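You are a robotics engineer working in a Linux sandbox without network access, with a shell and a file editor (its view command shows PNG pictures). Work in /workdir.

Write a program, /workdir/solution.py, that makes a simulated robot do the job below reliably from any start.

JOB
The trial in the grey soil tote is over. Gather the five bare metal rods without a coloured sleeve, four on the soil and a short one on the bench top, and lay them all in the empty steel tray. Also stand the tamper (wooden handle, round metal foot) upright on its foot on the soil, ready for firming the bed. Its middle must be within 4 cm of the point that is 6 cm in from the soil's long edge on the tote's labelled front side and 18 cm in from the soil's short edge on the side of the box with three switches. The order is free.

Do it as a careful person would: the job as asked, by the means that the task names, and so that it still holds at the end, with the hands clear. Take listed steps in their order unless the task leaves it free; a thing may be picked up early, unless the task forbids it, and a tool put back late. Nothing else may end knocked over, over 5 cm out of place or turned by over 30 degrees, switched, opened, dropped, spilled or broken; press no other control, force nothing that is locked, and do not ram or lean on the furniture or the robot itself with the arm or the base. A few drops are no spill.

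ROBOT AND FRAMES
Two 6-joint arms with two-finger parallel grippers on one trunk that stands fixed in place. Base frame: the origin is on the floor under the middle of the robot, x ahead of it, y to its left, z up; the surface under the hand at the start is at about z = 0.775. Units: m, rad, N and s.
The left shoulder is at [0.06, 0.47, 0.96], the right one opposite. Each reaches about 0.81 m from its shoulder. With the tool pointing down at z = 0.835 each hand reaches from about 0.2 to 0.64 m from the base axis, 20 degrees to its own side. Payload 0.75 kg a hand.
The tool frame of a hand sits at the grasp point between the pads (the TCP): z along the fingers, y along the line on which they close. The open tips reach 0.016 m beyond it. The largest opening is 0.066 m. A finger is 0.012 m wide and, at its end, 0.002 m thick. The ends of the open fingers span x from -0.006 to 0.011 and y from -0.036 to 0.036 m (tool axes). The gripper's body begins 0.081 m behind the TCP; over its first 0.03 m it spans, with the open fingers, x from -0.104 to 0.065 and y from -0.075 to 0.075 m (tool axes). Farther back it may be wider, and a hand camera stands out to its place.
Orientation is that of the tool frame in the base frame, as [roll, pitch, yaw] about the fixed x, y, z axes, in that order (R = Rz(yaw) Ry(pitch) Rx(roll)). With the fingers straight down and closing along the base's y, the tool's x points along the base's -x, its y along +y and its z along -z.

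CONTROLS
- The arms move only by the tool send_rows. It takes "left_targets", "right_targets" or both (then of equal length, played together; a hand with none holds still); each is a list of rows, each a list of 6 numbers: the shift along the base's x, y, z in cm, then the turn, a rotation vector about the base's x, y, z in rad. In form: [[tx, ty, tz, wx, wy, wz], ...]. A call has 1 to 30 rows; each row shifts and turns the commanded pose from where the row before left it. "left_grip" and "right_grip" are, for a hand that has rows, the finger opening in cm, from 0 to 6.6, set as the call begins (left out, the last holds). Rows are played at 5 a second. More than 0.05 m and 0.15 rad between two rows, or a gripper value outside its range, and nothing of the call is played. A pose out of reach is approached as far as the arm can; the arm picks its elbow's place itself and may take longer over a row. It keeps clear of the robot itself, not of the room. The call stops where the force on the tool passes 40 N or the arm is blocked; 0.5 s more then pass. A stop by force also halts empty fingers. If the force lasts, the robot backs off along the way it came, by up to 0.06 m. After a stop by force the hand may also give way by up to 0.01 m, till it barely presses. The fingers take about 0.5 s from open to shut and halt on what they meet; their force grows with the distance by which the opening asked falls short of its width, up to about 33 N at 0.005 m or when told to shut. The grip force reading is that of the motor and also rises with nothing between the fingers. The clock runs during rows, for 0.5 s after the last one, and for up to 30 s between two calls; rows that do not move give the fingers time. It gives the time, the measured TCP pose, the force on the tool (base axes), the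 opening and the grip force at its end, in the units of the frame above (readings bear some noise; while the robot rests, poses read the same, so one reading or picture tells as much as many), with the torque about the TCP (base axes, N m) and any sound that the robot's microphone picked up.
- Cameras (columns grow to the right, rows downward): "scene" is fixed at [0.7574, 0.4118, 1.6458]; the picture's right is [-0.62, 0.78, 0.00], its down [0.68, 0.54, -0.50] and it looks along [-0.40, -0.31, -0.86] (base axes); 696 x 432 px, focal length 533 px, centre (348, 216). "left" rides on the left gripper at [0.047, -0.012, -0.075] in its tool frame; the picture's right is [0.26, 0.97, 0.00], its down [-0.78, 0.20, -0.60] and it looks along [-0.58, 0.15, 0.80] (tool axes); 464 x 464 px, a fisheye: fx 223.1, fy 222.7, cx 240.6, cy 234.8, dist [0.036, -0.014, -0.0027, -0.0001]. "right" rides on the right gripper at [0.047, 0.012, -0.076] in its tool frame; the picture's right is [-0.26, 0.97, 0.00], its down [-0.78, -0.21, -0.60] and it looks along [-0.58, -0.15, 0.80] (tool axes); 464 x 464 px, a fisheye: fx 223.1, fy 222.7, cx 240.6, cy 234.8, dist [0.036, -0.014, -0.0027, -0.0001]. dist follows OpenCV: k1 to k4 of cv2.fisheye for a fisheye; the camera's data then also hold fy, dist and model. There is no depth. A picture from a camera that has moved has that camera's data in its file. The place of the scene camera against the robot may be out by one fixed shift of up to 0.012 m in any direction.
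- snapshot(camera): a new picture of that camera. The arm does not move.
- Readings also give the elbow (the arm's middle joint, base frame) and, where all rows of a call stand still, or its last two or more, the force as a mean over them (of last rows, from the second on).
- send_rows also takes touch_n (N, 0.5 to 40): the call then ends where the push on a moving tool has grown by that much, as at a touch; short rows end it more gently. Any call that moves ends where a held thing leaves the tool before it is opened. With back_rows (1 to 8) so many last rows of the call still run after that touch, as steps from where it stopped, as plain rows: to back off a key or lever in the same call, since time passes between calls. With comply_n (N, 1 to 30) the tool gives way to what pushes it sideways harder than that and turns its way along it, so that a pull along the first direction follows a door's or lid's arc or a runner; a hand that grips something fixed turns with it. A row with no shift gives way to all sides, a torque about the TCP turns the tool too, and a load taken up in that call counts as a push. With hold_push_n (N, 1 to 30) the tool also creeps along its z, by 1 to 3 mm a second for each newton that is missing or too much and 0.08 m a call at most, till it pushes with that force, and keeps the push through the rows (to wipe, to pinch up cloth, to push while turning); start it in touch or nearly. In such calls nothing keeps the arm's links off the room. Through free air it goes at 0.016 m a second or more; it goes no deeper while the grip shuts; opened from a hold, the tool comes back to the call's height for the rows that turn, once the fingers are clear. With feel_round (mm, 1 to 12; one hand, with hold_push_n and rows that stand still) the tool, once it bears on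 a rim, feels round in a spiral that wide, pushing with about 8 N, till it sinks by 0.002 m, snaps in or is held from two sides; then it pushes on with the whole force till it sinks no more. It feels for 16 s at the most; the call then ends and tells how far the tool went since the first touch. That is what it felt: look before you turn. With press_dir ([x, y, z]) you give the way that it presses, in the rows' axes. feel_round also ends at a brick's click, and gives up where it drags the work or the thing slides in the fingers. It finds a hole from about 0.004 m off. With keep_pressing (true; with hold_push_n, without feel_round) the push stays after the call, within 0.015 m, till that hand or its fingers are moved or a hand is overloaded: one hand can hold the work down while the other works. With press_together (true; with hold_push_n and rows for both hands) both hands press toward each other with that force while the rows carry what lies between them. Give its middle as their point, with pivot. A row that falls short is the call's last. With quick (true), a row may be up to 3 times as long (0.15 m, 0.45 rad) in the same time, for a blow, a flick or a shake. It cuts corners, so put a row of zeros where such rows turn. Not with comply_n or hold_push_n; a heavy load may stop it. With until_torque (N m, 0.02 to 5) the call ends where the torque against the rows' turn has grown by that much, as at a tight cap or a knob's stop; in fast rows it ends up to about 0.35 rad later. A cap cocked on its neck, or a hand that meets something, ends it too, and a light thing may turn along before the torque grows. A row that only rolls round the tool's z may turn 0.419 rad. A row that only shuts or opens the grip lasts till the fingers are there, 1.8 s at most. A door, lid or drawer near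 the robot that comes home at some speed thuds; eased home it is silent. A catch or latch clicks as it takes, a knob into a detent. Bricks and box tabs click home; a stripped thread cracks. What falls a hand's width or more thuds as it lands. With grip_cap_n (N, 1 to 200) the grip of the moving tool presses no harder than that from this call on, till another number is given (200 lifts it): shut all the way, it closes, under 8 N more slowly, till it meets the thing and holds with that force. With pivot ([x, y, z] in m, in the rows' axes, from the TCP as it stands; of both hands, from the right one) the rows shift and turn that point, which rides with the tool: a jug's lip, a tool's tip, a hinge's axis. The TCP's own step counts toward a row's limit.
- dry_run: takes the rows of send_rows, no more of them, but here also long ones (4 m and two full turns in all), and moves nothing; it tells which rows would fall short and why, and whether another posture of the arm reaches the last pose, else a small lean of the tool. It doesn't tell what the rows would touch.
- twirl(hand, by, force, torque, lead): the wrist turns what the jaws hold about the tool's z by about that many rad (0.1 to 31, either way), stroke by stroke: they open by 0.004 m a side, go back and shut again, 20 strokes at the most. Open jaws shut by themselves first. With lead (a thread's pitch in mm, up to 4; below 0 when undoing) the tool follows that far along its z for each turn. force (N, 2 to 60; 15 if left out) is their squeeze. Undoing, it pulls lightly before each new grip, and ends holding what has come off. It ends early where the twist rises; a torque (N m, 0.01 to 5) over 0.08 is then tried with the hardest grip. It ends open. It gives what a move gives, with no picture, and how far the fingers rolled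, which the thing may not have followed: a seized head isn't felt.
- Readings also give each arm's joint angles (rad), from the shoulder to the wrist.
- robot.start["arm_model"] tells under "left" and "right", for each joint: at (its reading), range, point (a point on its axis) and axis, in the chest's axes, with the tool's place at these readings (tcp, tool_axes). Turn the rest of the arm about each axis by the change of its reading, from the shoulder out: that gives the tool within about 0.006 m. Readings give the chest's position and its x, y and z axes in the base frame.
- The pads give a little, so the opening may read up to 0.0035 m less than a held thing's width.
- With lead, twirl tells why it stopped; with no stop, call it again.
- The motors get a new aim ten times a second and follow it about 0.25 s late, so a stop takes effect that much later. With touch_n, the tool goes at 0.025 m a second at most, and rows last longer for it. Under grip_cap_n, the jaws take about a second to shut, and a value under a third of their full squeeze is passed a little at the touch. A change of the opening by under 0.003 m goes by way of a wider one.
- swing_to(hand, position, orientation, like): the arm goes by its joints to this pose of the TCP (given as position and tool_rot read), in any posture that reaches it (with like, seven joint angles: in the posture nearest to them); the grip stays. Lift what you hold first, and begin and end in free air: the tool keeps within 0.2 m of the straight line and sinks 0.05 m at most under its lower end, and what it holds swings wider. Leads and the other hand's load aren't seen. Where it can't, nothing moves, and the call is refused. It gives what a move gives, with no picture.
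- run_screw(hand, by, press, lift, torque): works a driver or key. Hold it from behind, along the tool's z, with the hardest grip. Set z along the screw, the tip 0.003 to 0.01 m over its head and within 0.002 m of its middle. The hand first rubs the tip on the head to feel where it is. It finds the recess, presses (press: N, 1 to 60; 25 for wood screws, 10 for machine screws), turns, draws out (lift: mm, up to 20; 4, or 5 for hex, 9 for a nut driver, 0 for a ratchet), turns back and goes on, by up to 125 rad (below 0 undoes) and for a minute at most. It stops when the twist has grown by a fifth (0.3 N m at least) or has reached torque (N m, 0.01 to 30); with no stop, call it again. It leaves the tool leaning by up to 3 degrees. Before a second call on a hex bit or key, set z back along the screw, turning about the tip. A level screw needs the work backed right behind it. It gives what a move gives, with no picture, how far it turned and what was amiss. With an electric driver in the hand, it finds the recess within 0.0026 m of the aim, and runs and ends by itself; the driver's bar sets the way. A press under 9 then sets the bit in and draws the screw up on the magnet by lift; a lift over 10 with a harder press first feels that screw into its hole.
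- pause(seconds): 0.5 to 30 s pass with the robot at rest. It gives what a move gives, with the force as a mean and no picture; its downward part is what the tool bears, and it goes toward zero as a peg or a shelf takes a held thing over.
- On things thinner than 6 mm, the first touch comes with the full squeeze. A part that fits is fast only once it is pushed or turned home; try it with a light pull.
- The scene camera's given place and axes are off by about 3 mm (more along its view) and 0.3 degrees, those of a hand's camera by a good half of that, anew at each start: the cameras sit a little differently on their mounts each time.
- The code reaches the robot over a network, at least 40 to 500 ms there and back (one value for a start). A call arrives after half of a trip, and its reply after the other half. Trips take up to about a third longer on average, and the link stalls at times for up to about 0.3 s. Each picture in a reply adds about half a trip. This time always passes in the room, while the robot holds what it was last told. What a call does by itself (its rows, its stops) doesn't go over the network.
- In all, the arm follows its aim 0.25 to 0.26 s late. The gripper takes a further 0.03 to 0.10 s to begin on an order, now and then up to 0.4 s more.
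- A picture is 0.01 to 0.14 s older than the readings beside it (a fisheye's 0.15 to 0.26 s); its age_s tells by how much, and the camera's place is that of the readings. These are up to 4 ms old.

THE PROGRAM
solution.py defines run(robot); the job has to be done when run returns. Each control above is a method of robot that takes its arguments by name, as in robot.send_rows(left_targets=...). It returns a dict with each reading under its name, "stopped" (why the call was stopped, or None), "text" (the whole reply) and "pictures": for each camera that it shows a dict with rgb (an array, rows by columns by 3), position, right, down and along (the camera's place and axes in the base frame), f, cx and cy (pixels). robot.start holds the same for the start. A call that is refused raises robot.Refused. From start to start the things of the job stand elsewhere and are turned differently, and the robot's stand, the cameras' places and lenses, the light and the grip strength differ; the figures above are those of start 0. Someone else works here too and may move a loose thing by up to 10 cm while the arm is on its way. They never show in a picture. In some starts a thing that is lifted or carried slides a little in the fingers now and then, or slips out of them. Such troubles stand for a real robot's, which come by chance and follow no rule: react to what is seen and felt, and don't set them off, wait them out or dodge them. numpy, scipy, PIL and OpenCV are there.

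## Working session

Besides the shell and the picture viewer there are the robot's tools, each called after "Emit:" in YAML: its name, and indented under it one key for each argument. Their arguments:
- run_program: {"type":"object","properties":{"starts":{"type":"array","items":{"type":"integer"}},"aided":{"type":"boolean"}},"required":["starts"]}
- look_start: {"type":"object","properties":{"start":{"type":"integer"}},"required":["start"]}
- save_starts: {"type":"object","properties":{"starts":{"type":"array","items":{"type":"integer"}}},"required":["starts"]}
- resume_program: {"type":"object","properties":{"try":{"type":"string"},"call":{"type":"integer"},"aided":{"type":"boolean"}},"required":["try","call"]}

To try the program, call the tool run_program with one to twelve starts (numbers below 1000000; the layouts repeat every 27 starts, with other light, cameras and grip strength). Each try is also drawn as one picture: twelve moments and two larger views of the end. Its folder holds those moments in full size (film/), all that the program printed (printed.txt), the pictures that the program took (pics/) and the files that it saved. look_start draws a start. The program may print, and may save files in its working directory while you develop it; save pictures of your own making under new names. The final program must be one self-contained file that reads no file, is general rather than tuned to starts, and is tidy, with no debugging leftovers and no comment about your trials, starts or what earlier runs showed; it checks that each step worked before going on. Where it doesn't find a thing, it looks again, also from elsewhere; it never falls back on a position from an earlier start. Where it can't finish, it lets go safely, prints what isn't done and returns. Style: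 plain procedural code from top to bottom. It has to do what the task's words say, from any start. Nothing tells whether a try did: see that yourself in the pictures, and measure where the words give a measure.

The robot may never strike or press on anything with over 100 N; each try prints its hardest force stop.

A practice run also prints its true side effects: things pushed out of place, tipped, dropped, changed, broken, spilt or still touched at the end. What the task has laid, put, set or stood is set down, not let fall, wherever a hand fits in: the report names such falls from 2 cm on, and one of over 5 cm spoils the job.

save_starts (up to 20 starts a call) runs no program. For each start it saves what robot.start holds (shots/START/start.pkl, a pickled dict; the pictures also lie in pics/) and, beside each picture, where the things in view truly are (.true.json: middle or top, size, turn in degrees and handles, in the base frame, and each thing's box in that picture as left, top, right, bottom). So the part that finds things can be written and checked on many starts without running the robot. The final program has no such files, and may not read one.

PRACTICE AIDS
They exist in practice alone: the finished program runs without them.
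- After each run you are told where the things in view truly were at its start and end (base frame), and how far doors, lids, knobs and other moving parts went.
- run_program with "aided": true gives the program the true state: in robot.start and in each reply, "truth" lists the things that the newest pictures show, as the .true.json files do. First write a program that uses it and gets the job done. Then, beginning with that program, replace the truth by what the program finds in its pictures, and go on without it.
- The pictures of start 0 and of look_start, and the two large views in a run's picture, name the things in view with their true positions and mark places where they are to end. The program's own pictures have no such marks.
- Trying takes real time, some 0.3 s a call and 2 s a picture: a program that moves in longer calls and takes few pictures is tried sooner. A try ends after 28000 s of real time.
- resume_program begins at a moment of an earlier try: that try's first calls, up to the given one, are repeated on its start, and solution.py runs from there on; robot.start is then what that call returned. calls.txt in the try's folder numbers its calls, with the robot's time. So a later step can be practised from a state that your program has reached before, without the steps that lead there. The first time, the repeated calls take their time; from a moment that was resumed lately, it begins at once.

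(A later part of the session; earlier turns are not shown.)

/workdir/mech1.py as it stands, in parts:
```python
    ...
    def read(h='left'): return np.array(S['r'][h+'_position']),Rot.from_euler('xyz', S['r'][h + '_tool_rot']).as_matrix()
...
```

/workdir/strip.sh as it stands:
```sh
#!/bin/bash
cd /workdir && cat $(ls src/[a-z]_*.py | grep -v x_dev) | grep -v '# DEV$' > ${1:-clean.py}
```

```bash
cd /workdir; grep "TRUE short" runs/037_start2012/log.txt | tail -2; grep "in tray" runs/037_start2012/log.txt | tail -2 | cut -c1-280; sed -n 248,285p runs/037_start3708/log.txt | cut -c1-150; grep -B3 "NOT LOC" runs/037_start10/log.txt | cut -c1-120
```

```text
          TRUE short metal rod [ 483.  197.  789. -174.   90.]
          TRUE short metal rod [ 479.  196.  789. -174.   90.]
   in tray ['(325 175 96 L125 w0 s0.94 yy g0.778)', '(375 192 93 L125 w0 s0.93 yy g0.778)', '(428 179 96 L125 w0 s0.93 yy g0.778)', '(276 177 96 L125 w0 s0.91 yy g0.778)', '(471 194 96 L125 w0 s0.91 yy g0.778)'] [True, True, True, True, True]
   in tray ['(327 179 102 L125 w0 s0.85 yy g0.778)', '(276 169 96 L125 w0 s0.85 yy g0.778)', '(424 193 93 L125 w0 s0.82 yy g0.778)', '(372 202 93 L125 w0 s0.79 yy g0.778)', '(250 169 96 L125 w0 s0.66 yy g0.778)'] [True, True, True, True, True]
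  235.6 l n5 [370 166 860] [-165   -2  -28] L0.401 F [  2   1 -10] g26.1   
          TRUE bottom metal rod [386. 196. 789.  -4.  88.]
  241.4 l n26 [ 413  205 1037] [ -2  -3 -13] L0.548 F [-17  10  -8] g26.1   
          TRUE long metal rod [382. 216. 791. 105.  88.]
          TRUE bottom metal rod [387. 193. 789. -71.  88.]
  242.6 l n3 [ 412  214 1005] [ 1  1 -7] L0.521 F [ 19 -12   4] g26.1   
  243.6 l n2 [ 409  212 1019] [ 1  0 -6] L0.520 F [13 -7 -2] g26.1   
  244.6 l n2 [ 409  212 1020] [ 0  0 -6] L0.520 F [11 -8 -2] g65.9   
      look15 off [-11.8 -14.4  12. ] slack [-4.7 -1.1  1.2] (101, 106) 
   tray [ 0.367  0.212 -1.315] 0.71
   in tray ['(347 280 15 L125 w0 s0.90 yy g0.778)', '(337 324 15 L125 w0 s0.88 yy g0.778)', '(383 195 12 L125 w0 s0.87 yy g0.778)', '(400 222 9 L125 w
STEP left (375 -33 1 L100 w12 s0.95 yn g0.775) [ 0.394 -0.031  0.795  0.026 -0.09   0.3  ] 0.18
  249.3 l n9 [392 -17 902] [ 3 -4 16] L0.558 F [-10  20   1] g65.9   
      look16 off [-12.7 -13.8   6.3] slack [-4.8 -0.8  1.1] (37, 38) 
   again ['(391 -31 -0 L120 w16 s0.99 yy g0.775)']
   grasp [ 0.398 -0.03   0.794 -0.001 -0.09   0.25 ] 0.15 (391 -31 -0 L120 w16 s0.99 yy g0.775)
  252.5 l n4 [397 -28 848] [ 0 -6 15] L0.558 F [0 0 4] g36.2   
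  253.7 l n3 [397 -29 822] [ 0 -5 14] L0.558 F [ 0 -2  6] g36.2   
  255.3 l n5 [398 -30 801] [ 0 -5 14] L0.558 F [-19  28  17] g37.3   
   down [-0.1  0.7  6.6  4.8  0.1  0.6]
  256.1 l n2 [400 -29 800] [ 0 -5 14] L0.559 F [ 3 -5  0] g14.5  STOP row 1 (left hand): the force on the tool passed its limit a 
  257.1 l n2 [400 -29 800] [ 0 -5 14] L0.559 F [ 3 -3  0] g14.5   
  258.7 l n5 [397 -24 833] [ 0 -3 13] L0.563 F [ 1 -2 -9] g14.5   
          TRUE short metal rod [392. -10. 818. -89.  89.]
  260.1 l n3 [398 -25 859] [ 0 -3 13] L0.568 F [ 2 -2 -9] g14.5   
          TRUE short metal rod [393. -11. 844. -90.  89.]
  263.2 l n13 [ 408  214 1014] [14 -2 -5] L0.509 F [ 1 -2 -9] g14.5   
          TRUE short metal rod [ 401.  220. 1006.  -76.   71.]
  264.2 l n2 [ 408  222 1006] [15 -1 -6] L0.504 F [ 9 -5 -1] g14.5   
          TRUE short metal rod [401. 228. 998. -75.  70.]
      look17 off [-11.8 -14.7  11.9] slack [-4.6 -1.2  1.2] (63, 67) 
   tray [ 0.367  0.206 -1.297] 0.56
   lay [0.401 0.12  0.796 0.273 0.    0.252] 0.91
  268.3 l n8 [400 124 884] [18  0 15] L0.475 F [-1  2  5] g14.5   
          TRUE short metal rod [393. 135. 861. -72.  90.]
  269.9 l n5 [402 119 827] [16  0 15] L0.469 F [-2  3  5] g14.5   
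          TRUE short metal rod [395. 131. 805. -73.  90.]
  273.7 l n16 [403 116 811] [17  0 15] L0.467 F [-2  1  9] g14.4 HP  
          TRUE top metal rod [ 359.  152. 1001.  168.   63.]
   32.5 l n3 [ 338  139 1005] [-97   0  -5] L0.506 F [ 14 -16   4] g14.9   
          TRUE top metal rod [337. 141. 999. 159.  64.]
      look2 off [ 5.2  4.8 -2.4] slack [1.8 1.3 5.4] 5 NOT LOCATED
--
          TRUE thick metal rod [365. 148. 986. 169.  64.]
   73.7 l n2 [ 348  137 1000] [-97   0  -5] L0.513 F [ 12 -13   0] g16.9   
          TRUE thick metal rod [348. 143. 993. 163.  63.]
      look5 off [ 4.2  4.  -4.5] slack [2.  0.7 5.7] 2 NOT LOCATED
--
          TRUE short metal rod [ 347.  146. 1013. -177.   57.]
  209.1 l n3 [ 344  140 1005] [-98   0  -5] L0.510 F [ 13 -17   3] g14.6   
          TRUE short metal rod [ 345.  154. 1003.  178.   61.]
      look14 off [ 4.7  3.6 -3.1] slack [2.4 0.8 5.5] 0 NOT LOCATED
```

```bash
cd /workdir && ./strip.sh && cp clean.py solution.py && wc -l solution.py && awk 'length>120' solution.py | wc -l && grep -n -i -E "DEV|log\(|truth|imwrite|open\(|pickle|trial|start [0-9]" solution.py | head -20; python3 -c "import ast;ast.parse(open('solution.py').read())"; python3 -m pyflakes solution.py 2>&1 | head
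```

```text
1585 solution.py
0
185:                lit=(rgb.max(-1) > 8).astype(np.float32), log=np.log(picture['rgb'].astype(np.float32) + 12))
597:        def misses(trial):
598:            camera = shifted(picture, trial)
605:            change = least_squares(lambda trial: np.r_[(misses(trial) * weights[:, None]).ravel() / 0.002,
606:                                                       trial[:3] / (doubt / 4), trial[3:] / doubt], change).x
python3.13: No module named pyflakes
```

```bash
cd /workdir && sed -n 1,420p solution.py
```

```text
"""Gather the bare rods into the steel tray and stand the tamper on the soil."""
import cv2
import numpy as np
from scipy.optimize import least_squares, linear_sum_assignment
from scipy.spatial.transform import Rotation

# Sizes of the things (m).  A rounded rectangle is (half length, half width, corner radius).
BENCH = 0.775
SOIL = BENCH + 0.073
SOIL_GRAIN = SOIL - 0.004            # the height at which the soil's texture shows
RIM = BENCH + 0.122
TOTE_RIM = (0.200, 0.300, 0.045)     # the tote's x runs from its labelled front to its back
TOTE_BASE = (0.193, 0.294, 0.045)
TOTE_MOUTH = (0.192, 0.270, 0.030)
TOTE_BED = (0.191, 0.263, 0.030)
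TOTE_LUGS = 0.243                    # lugs stand in from the tote's short sides as far as this
SOIL_EDGES = (0.195, 0.295)
TAMPER_GOAL = np.array([0.06 - SOIL_EDGES[0], SOIL_EDGES[1] - 0.18])     # in the tote's frame
TRAY_FLOOR = BENCH + 0.003
TRAY_TOP = BENCH + 0.025
TRAY_RIM = (0.150, 0.100, 0.020)
TRAY_BASE = (0.146, 0.096, 0.018)
ROD_COUNT, ROD_LENGTH = 5, 0.125
ROD_AXIS = 0.010                     # a lying rod's axis above what it lies on
SHAFT = 0.0085
FOOT_RADIUS, FOOT_HEIGHT = 0.035, 0.012
HANDLE_RADIUS, HANDLE_FROM, TAMPER_HEIGHT = 0.015, 0.048, 0.135
LYING_SLANT, LYING_GRIP = 1.73, 0.021     # a lying tamper: its axis from upright, its gripped point over the ground
FAINT_FIT, CLEAR_FIT = 0.42, 0.57    # how well a picture fits the tamper: it may be there; it is there
UP = np.array([0.0, 0.0, 1.0])
NOWHERE = np.array([9.0, 9.0, 0.0])   # the place of a tray that has not been found

# The robot.  A pose is (x, y, z, yaw, roll, pitch) of the TCP: with all angles zero the fingers point down and close
# along y; pitch tips them toward the heading yaw and roll leans them about that heading.
SHOULDER = {'left': np.array([0.06, 0.47, 0.96]), 'right': np.array([0.06, -0.47, 0.96])}
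UPPER_ARM, FOREARM, HAND_LENGTH = 0.306, 0.300, 0.200
EASY_REACH, FULL_REACH = 0.565, 0.596       # shoulder to wrist
PARKED = {'left': np.array([0.27, 0.58, 1.08, 0, 0, 0]), 'right': np.array([0.27, -0.55, 1.08, 0, 0, 0])}
OVERVIEW = np.array([0.45, 0.15, 1.15, 0, 0, 0.2])
LOOKOUTS = (('left', (-0.12, 0.1)), ('left', (-0.35, -0.12)), ('left', (-0.35, 0.3)), ('right', (-0.35, -0.35)),
            ('right', (-0.35, -0.65)), ('right', (-0.15, -0.15)), ('left', (-0.35, 0.6)))     # in the tote's frame
PLINTH_FRONT, PLINTH_TOP = 0.173, 0.835     # the robot keeps its hands out of this corner, where its own body is
WIDE_OPEN, HANDLE_OPENING, ROD_OPENING = 0.066, 0.05, 0.029
PAD = np.array([0.005, 0.0, 0.007])         # where a rod's axis lies between the pads, in tool axes
HANDLE_PAD = np.array([0.003, 0.0, -0.004])  # and where the tamper's handle does
FOOT_PAD = np.array([0.003, 0.0, 0.028])    # and the middle of its foot, when it is taken by that
HANDLE_GRIP = 0.100                         # the height at which the handle is gripped
HEADROOM = 0.04
PICTURE_AGE = 0.5                           # s by which a hand camera's picture may lag
STILL = [0.0] * 6
FORBIDDEN = 20                              # the cost of a pose that must not be used
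DETOUR = 5                                  # the cost of setting a thing down on the bench on its way
MOST_STEPS, MOST_MISSES = 24, 4             # carries in all; failed tries of a hand at one spot

# The hand's outlines (x, z) in tool axes: a finger, then the body's parts, each with its half width in y.
FINGER = ((-0.004, 0.016), (0.011, 0.016), (0.028, -0.045), (0.02, -0.081), (-0.02, -0.081), (-0.026, -0.045))
HAND_PARTS = ((((0.055, -0.069), (0.065, -0.083), (0.049, -0.095), (0.039, -0.081)), 0.024),
              (((-0.022, -0.081), (0.022, -0.081), (0.022, -0.111), (-0.022, -0.111)), 0.075),
              (((-0.06, -0.103), (-0.1, -0.086), (-0.11, -0.11), (-0.07, -0.13), (-0.02, -0.125)), 0.024),
              (((-0.028, -0.111), (0.028, -0.111), (0.035, -0.23), (-0.035, -0.23)), 0.04))


# ---------------------------------------------------------------- geometry

def heading(yaw):
    return np.stack([np.cos(yaw), np.sin(yaw)], -1)


def across(yaw):
    return np.stack([-np.sin(yaw), np.cos(yaw)], -1)


def unit(vectors):
    return vectors / np.linalg.norm(vectors, axis=-1, keepdims=True)


def wrap(angle, period=2 * np.pi):
    return (angle + period / 2) % period - period / 2


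def to_local(points, place):
    """Coordinates of points in the frame of a place (x, y, yaw)."""
    x, y = points[..., 0] - place[0], points[..., 1] - place[1]
    return np.stack([x * np.cos(place[2]) + y * np.sin(place[2]), y * np.cos(place[2]) - x * np.sin(place[2])], -1)


def to_world(local, place):
    return place[:2] + local[..., :1] * heading(place[2]) + local[..., 1:2] * across(place[2])


def outside(points, place, shape):
    """Signed distance from points to a rounded rectangle, negative inside it."""
    local = np.abs(to_local(points, place))
    x, y = local[..., 0] - shape[0] + shape[2], local[..., 1] - shape[1] + shape[2]
    return np.sqrt(np.maximum(x, 0) ** 2 + np.maximum(y, 0) ** 2) + np.minimum(np.maximum(x, y), 0) - shape[2]


def outline(shape, per_side):
    """Points and outward normals round a rounded rectangle."""
    core = np.array(shape[:2]) - shape[2]
    corners = core * np.array([[1, -1], [1, 1], [-1, 1], [-1, -1], [1, -1]])
    points, angles = [], []
    for side in range(4):
        count = per_side[side % 2]
        share = (np.arange(count)[:, None] + 0.5) / max(count, 1)
        points += list(corners[side] + share * (corners[side + 1] - corners[side])) + [corners[side + 1]] * 4
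        angles += [side * np.pi / 2] * count + list((side + np.arange(0.125, 1, 0.25)) * np.pi / 2)
    normals = heading(np.array(angles))
    return np.array(points) + shape[2] * normals, normals


def best_place(score, start, spans, steps, rounds):
    """Grid search for the highest score, narrowed round by round.  Gives the place and its score."""
    best, spans, steps = np.array(start, float), np.array(spans, float), np.array(steps, float)
    for _ in range(rounds):
        axes = [mid + step * np.arange(-round(span / step), round(span / step) + 1)
                for mid, span, step in zip(best, spans, steps)]
        places = np.stack(np.meshgrid(*axes, indexing='ij'), -1).reshape(-1, len(best))
        scores = np.concatenate([score(places[k:k + 4000]) for k in range(0, len(places), 4000)])
        best = places[np.argmax(scores)]
        spans, steps = np.minimum(spans, 1.5 * steps), steps / 2
    return best, scores.max()


# ---------------------------------------------------------------- pictures

def project(picture, points):
    """Pixels at which a picture shows these points."""
    local = (points - picture['position']) @ picture['axes'].T
    radius = np.hypot(local[..., 0], local[..., 1]) + 1e-9
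    if picture.get('model') == 'fisheye':
        angle = np.arctan2(radius, local[..., 2])
        scale = angle * np.polyval(np.r_[picture['dist'][::-1], 1], angle ** 2) / radius
    else:
        scale = 1 / np.maximum(local[..., 2], 1e-3)
    focal = np.array([picture['f'], picture.get('fy', picture['f'])])
    return (np.array([picture['cx'], picture['cy']]) + focal * local[..., :2] * scale[..., None]).astype(np.float32)


def sample(image, pixels):
    """The values of an image at these pixels, zero beyond its edges."""
    flat = pixels.reshape(-1, 2).astype(np.float32)
    padded = np.pad(flat, ((0, -len(flat) % 1000), (0, 0))).reshape(-1, 1000, 2)
    values = cv2.remap(image, padded, None, cv2.INTER_LINEAR)
    return values.reshape((-1,) + image.shape[2:])[:len(flat)].reshape(pixels.shape[:-1] + image.shape[2:])


def disc(size, step):
    count = int(size / step) | 1
    return cv2.getStructuringElement(cv2.MORPH_ELLIPSE, (count, count))


def colour_cast(picture):
    """The redness that grey things and brown things (bench, soil) have in this camera."""
    rgb = cv2.GaussianBlur(picture['rgb'].astype(np.float32), (0, 0), 0.8)
    lit = rgb[(rgb[..., 1] > 45) & (rgb[..., 1] < 220)]
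    red = np.clip((lit[:, 0] - lit[:, 1]) / (lit[:, 0] + lit[:, 1] + 10), -0.12, 0.2)
    grey, brown = np.percentile(red, [5, 95])
    for _ in range(10):
        split = (grey + brown) / 2
        grey, brown = np.median(red[red < split]), np.median(red[red >= split])
    yellow = (lit[:, 1] - lit[:, 2]) / (lit[:, 1] + lit[:, 2] + 10)
    return grey, brown, np.median(yellow[red >= split])


def wood_map(rgb, brown, ground_yellow):
    """Where a picture shows wood: brown but yellower than the ground, or pale yellow, and the glare in between."""
    r, g, b = np.moveaxis(rgb, -1, 0)
    yellow = (g - b) / np.minimum(g + b + 10, 240)
    wood = np.maximum(np.clip((yellow - ground_yellow - 0.07) / 0.07, 0, 1) * np.clip(2 * brown - 0.6, 0, 1),
                      np.clip((r - 225) / 12, 0, 1) * np.clip((2 * g - b - r - 20) / 10, 0, 1) * (r > g - 2))
    enclosed = cv2.morphologyEx(cv2.morphologyEx(wood, cv2.MORPH_OPEN, np.ones((2, 2))), cv2.MORPH_CLOSE, disc(41, 1))
    return np.where(r > 238, np.maximum(wood, enclosed), wood).astype(np.float32)


def prepared(picture, cast):
    """A picture with its axes and its maps: redness, brown, wood, lit (neither black nor off the picture) and log."""
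    rgb = cv2.GaussianBlur(picture['rgb'].astype(np.float32), (0, 0), 0.7)
    red = (rgb[..., 0] - rgb[..., 1]) / (rgb[..., 0] + rgb[..., 1] + 10)
    redness = ((red - cast[0]) / (cast[1] - cast[0])).astype(np.float32)
    brown = np.clip(redness, 0, 1)
    return dict(picture, position=np.array(picture['position'], float),
                axes=np.array([picture['right'], picture['down'], picture['along']], float),
                redness=redness, brown=brown, wood=wood_map(rgb, brown, cast[2]),
                lit=(rgb.max(-1) > 8).astype(np.float32), log=np.log(picture['rgb'].astype(np.float32) + 12))


def behind_fingers(picture, points):
    """Which of these points a hand camera's own fingers hide."""
    eye, gap = picture['eye_in_hand'], picture['gap']
    sight = (points - picture['position']) @ picture['hand_axes']
    reach = (0.011 - eye[0]) / np.minimum(sight[..., 0], -1e-6)
    beside, depth = np.abs(eye[1] + reach * sight[..., 1]) - gap / 2, eye[2] + reach * sight[..., 2]
    outer = np.maximum(0.022 - 0.62 * beside, -0.018)
    return (depth < np.minimum(outer, 0.036 + 3 * beside)) & (beside > -0.018) | (depth < -0.07)


def top_view(picture, middle, half, z, step):
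    """The picture as seen straight from above on the level plane at z."""
    xs, ys = [mid + np.arange(-span, span + step / 2, step) for mid, span in zip(middle, half)]
    points = np.stack(np.meshgrid(xs, ys, [z], indexing='ij'), -1)[:, :, 0]
    pixels = project(picture, points)
    view = {name: sample(picture[name], pixels) for name in ('redness', 'brown', 'wood', 'lit', 'log')}
    view['lit'] = view['lit'] > 0.99
    if 'hand_axes' in picture:
        view['lit'] &= ~behind_fingers(picture, points) & (unit(picture['position'] - points)[..., 2] > 0.35)
        view['lit'] &= np.linalg.norm(pixels - [picture['cx'], picture['cy']], axis=-1) < 1.05 * picture['f']
    return dict(view, points=points, origin=points[0, 0, :2], step=step, z=z, eye=picture['position'])


def at(view, image, points):
    """The values of one of a top view's maps at these points."""
    return sample(image, ((points[..., :2] - view['origin']) / view['step'])[..., ::-1])


def slide(points, eye, z_from, z_to):
    """Where the lines of sight through points at one height pass another height."""
    return eye[:2] + (points[..., :2] - eye[:2]) * (eye[2] - z_to) / (eye[2] - z_from)


def clear_of_tote(view, tote):
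    """For each point of a top view: by how much its line of sight misses the tote's walls."""
    def distance(z, shape):
        return outside(slide(view['points'], view['eye'], view['z'], z), tote, shape)
    if view['z'] > SOIL - 0.02:
        return -np.maximum(distance(RIM, TOTE_MOUTH), distance(SOIL, TOTE_BED))
    return np.minimum.reduce([distance(z, TOTE_RIM) for z in np.linspace(max(view['z'], BENCH), RIM, 4)])


# ---------------------------------------------------------------- finding things

def silhouette(view, places, rings, per_side, hole=False):
    """Outline in a top view of a body spanned by rings (shape, z), for many places at once."""
    forward, sideways = heading(places[:, 2])[:, None], across(places[:, 2])[:, None]
    edge = None
    for shape, z in rings:
        local, normals = outline(shape, per_side)
        normals = normals[:, :1] * forward + normals[:, 1:] * sideways
        points = slide(places[:, None, :2] + local[:, :1] * forward + local[:, 1:] * sideways,
                       view['eye'], z, view['z'])
        if edge is not None:
            farther = ((points - edge) * normals).sum(-1, keepdims=True) > 0
            points = np.where(farther != hole, points, edge)
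        edge = points
    return edge, normals


def rise(view, image, seen, points, normals, width):
    """Mean rise of an image across an outline, counted where both sides of it are seen."""
    signed = np.dstack([image, seen]).astype(np.float32)
    beyond, within = at(view, signed, points + width * normals), at(view, signed, points - width * normals)
    return ((beyond[..., 0] - within[..., 0]) * np.minimum(beyond[..., 1], within[..., 1]) ** 2).mean(-1)


def blurred(view, image, size):
    return cv2.GaussianBlur(image.astype(np.float32), (0, 0), size / view['step'])


def find_tote(picture):
    """Place (x, y, yaw) of the tote, a grey band between the brown bench and the brown soil, and how well it fits."""
    view = top_view(picture, (0.7, 0.1), (0.5, 0.75), RIM, 0.002)
    ground = blurred(view, np.clip(4 * view['brown'] - 2.7, 0, 1) * view['lit'], 0.003)
    place, spans, steps = (0.75, 0.1, 0.0), (0.2, 0.36, 0.6), (0.012, 0.018, 0.05)
    for width, rounds in ((0.008, 2), (0.003, 3)):
        brown = blurred(view, np.clip(2 * view['brown'] - 0.8, 0, 1), width / 2)

        def score(places):
            outer = silhouette(view, places, [(TOTE_RIM, RIM), (TOTE_BASE, BENCH)], (18, 10))
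            inner = silhouette(view, places, [(TOTE_MOUTH, RIM), (TOTE_BED, SOIL)], (18, 10), hole=True)
            return (rise(view, brown, view['lit'], *outer, width) - rise(view, brown, view['lit'], *inner, width)
                    - 0.6 * at(view, ground, (outer[0] + inner[0]) / 2).mean(-1))

        place, quality = best_place(score, place, spans, steps, rounds)
        spans, steps = (0.012, 0.012, 0.04), (0.003, 0.003, 0.01)
    return place, quality


def find_bench_edge(picture, tote):
    """A place on the bench's front edge, with its x pointing across the bench."""
    front = to_world(np.array([-TOTE_RIM[0] - 0.35, 0.0]), tote)
    view = top_view(picture, front, (0.3, 0.7), BENCH, 0.003)
    brown, along = blurred(view, view['brown'], 0.003), np.linspace(-0.6, 0.6, 80)[:, None]

    def score(lines):
        normals = heading(lines[:, 1])[:, None]
        points = front + lines[:, :1, None] * normals + along * across(lines[:, 1])[:, None]
        return rise(view, brown, view['lit'], points, normals, 0.008)

    (offset, yaw), _ = best_place(score, (0, tote[2]), (0.2, 0.1), (0.004, 0.01), 2)
    return np.r_[front + offset * heading(yaw), yaw]


def find_tray(picture, tote, near=None):
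    """Place (x, y, yaw of the long side) of the tray: grey on brown, with a sharp rim."""
    front = to_world(np.array([-TOTE_RIM[0] - 0.2, 0.0]), tote)
    view = top_view(picture, front if near is None else near[:2], (0.38, 0.7) if near is None else (0.22, 0.22),
                    TRAY_TOP, 0.002 if near is None else 0.001)
    seen = view['lit'] & (clear_of_tote(view, tote) > 0.002)
    light = view['log'].mean(-1)
    line = np.clip(4 * np.abs(blurred(view, light, 0.001) - blurred(view, light, 0.003)), 0, 0.5) * seen
    if near is None:
        place, spans, steps = (*front, 0.0), (0.16, 0.48, np.pi / 2), (0.01, 0.01, 0.08)
    else:
        place, spans, steps = near, (0.024, 0.024, 0.16), (0.004, 0.004, 0.04)
    for width, rounds in ((0.008, 2), (0.003, 4)):
        brown, rim = blurred(view, view['brown'], width / 2), blurred(view, line, width / 2)
        filled = blurred(view, view['brown'] * seen, 0.01)

        def score(places):
            edge, normals = silhouette(view, places, [(TRAY_RIM, TRAY_TOP), (TRAY_BASE, BENCH)], (10, 16))
            top = silhouette(view, places, [(TRAY_RIM, TRAY_TOP)], (10, 16))[0] - 0.002 * normals
            return (rise(view, brown, seen, edge, normals, width) + at(view, rim, top).mean(-1)
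                    - 0.5 * at(view, filled, top[:, ::3] - 0.035 * normals[:, ::3]).mean(-1))

        place, quality = best_place(score, place, spans, steps, rounds)
        spans, steps = (0.012, 0.012, 0.08), (0.003, 0.003, 0.02)
    return place, quality


def bar_filter(view, yaw, offset, width):
    """Kernel that averages over a bar 0.07 m long, set sideways by offset."""
    ticks = np.arange(-round(0.04 / view['step']), round(0.04 / view['step']) + 1) * view['step']
    local = to_local(np.stack(np.meshgrid(ticks, ticks, indexing='ij'), -1), np.array([0, 0, yaw]))
    kernel = np.clip((width / 2 - np.abs(local[..., 1] - offset)) / view['step'] + 0.5, 0, 1)
    kernel *= np.abs(local[..., 0]) < 0.035
    return (kernel / kernel.sum()).astype(np.float32)


def measure_rod(view, metal, seen, place):
    """Trace the rod that passes through a place: middle, direction (head to tip), length.  None if it is no rod."""
    along, sideways = np.arange(-0.16, 0.1601, 0.002), np.arange(-0.024, 0.0241, 0.0005)
    local = np.stack(np.meshgrid(along, sideways, indexing='ij'), -1)
    centre, axis = len(along) // 2, len(sideways) // 2
    for _ in range(3):
        points = to_world(local, place)
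        strip, known = at(view, metal, points), at(view, seen.astype(np.float32), points) > 0.9
        on_rod = np.convolve(strip[:, axis - 8:axis + 9].mean(1), np.ones(3) / 3, 'same') > 0.45
        first, last = centre - np.argmin(on_rod[centre::-1]) + 1, centre + np.argmin(on_rod[centre:]) - 1
        if last - first < 20:
            return None
        rows = np.arange(first, last + 1)
        edges = []
        for half in (np.s_[axis::-1], np.s_[axis:]):
            index = np.argmax(strip[rows, half] < 0.5, axis=1)
            found = (index > 6) & known[rows, half][np.arange(len(rows)), np.minimum(index + 2, axis)]
            edges.append(np.where(found, (index - 0.5) * 0.0005, np.nan))
        sight = np.r_[view['eye'][:2] - place[:2], view['eye'][2] - view['z']]
        stretch = np.hypot(1, sight[:2] @ across(place[2]) / sight[2])
        widths, middles = (edges[0] + edges[1]) / stretch, (edges[1] - edges[0]) / 2
        if np.isfinite(middles).sum() < 12:
            middles = np.where(np.isfinite(edges[0]), SHAFT * stretch - edges[0], edges[1] - SHAFT * stretch)
        good = np.isfinite(middles)
        if good.sum() < 12:
            return None
        line = least_squares(lambda k: k[0] + k[1] * along[rows][good] - middles[good], [0, 0],
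                             loss='cauchy', f_scale=0.0007).x
        middle = (along[first] + along[last]) / 2
        ends_seen = [known[max(first - 3, 0), axis], known[min(last + 3, len(along) - 1), axis]]
        place = np.r_[to_world(np.array([middle, line[0] + line[1] * middle]), place), place[2] + np.arctan(line[1])]
    width = np.nanmedian(widths) if np.isfinite(widths).any() else 2 * SHAFT
    bulk = [np.nan_to_num(widths[part], nan=width + 0.003).mean() for part in (slice(5, 17), slice(-17, -5))]
    if bulk[1] > bulk[0]:
        place[2] += np.pi
        ends_seen.reverse()
    return dict(place=place, length=along[last] - along[first], width=width, ends_seen=ends_seen)


def shine(view, rod):
    """How much the light changes across a bar: 1 on round metal, little on a pale streak of the ground."""
    along, sideways = np.linspace(-0.35, 0.35, 30) * rod['length'], np.linspace(-0.012, 0.012, 25)
    points = to_world(np.stack(np.meshgrid(along, sideways, indexing='ij'), -1), rod['place'])
    return min(np.ptp(np.median(at(view, view['log'], points).mean(-1), axis=0)) / 0.9, 1)


def rod_distance(points, rod):
    """Level distance from points to a rod's axis."""
    local = np.abs(to_local(points, rod['place']))
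    return np.hypot(np.maximum(local[..., 0] - rod['length'] / 2, 0), local[..., 1])


def clear_of_tamper(view, tamper):
    """Which points of a top view the tamper doesn't hide."""
    clear = np.ones_like(view['lit'])
    for centre, radius in tamper_balls(tamper) if tamper else []:
        clear &= np.linalg.norm(slide(view['points'], view['eye'], view['z'], centre[2]) - centre[:2], axis=-1) > radius
    return clear


def find_rods(picture, world, ground, middle, half, step):
    """The bare rods that lie on the soil or on the bench: grey bars on brown."""
    view = top_view(picture, middle, half, ground + ROD_AXIS, step)
    seen = view['lit'] & (clear_of_tote(view, world['tote']) > 0.001) & clear_of_tamper(view, world['tamper'])
    if ground == SOIL:
        seen &= np.abs(to_local(view['points'], world['tote'])[..., 1]) < TOTE_LUGS
    else:
        seen &= to_local(slide(view['points'], view['eye'], view['z'], BENCH), world['edge'])[..., 0] > 0.004
        for z in (BENCH, TRAY_TOP):
            seen &= outside(slide(view['points'], view['eye'], view['z'], z), world['tray'], TRAY_RIM) > 0.003
    grey = ((view['brown'] < 0.5) & seen).astype(np.uint8)
    seen &= cv2.dilate(cv2.morphologyEx(grey, cv2.MORPH_OPEN, disc(0.065, step)), disc(0.008, step)) == 0
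    if not seen.any():
        return []
    redness = view['redness'] / max(np.median(view['redness'][seen]), 0.7)
    metal = (np.clip(1.55 - 2 * redness, 0, 1) * seen).astype(np.float32)
    yaws = np.arange(0, np.pi, np.pi / 30)
    ridges = np.array([cv2.filter2D(metal, -1, bar_filter(view, yaw, 0, 0.012) - bar_filter(view, yaw, 0.016, 0.005) / 2
                                    - bar_filter(view, yaw, -0.016, 0.005) / 2, borderType=cv2.BORDER_CONSTANT)
                       for yaw in yaws])
    strength, rods = ridges.max(0), []
    for _ in range(14):
        peak = np.unravel_index(np.argmax(strength), strength.shape)
        if strength[peak] < 0.42:
            break
        place = np.r_[view['points'][peak][:2], yaws[np.argmax(ridges[:, peak[0], peak[1]])]]
        rod = measure_rod(view, metal, seen, place)
        if rod is not None:
            shortest = 0.085 if all(rod['ends_seen']) else 0.05
            fresh = all(rod_distance(rod['place'], other) > 0.01 for other in rods)
            rod.update(ground=ground, strength=strength[peak] * shine(view, rod))
            if shortest < rod['length'] < 0.17 and 0.007 < rod['width'] < 0.028 and fresh:
```

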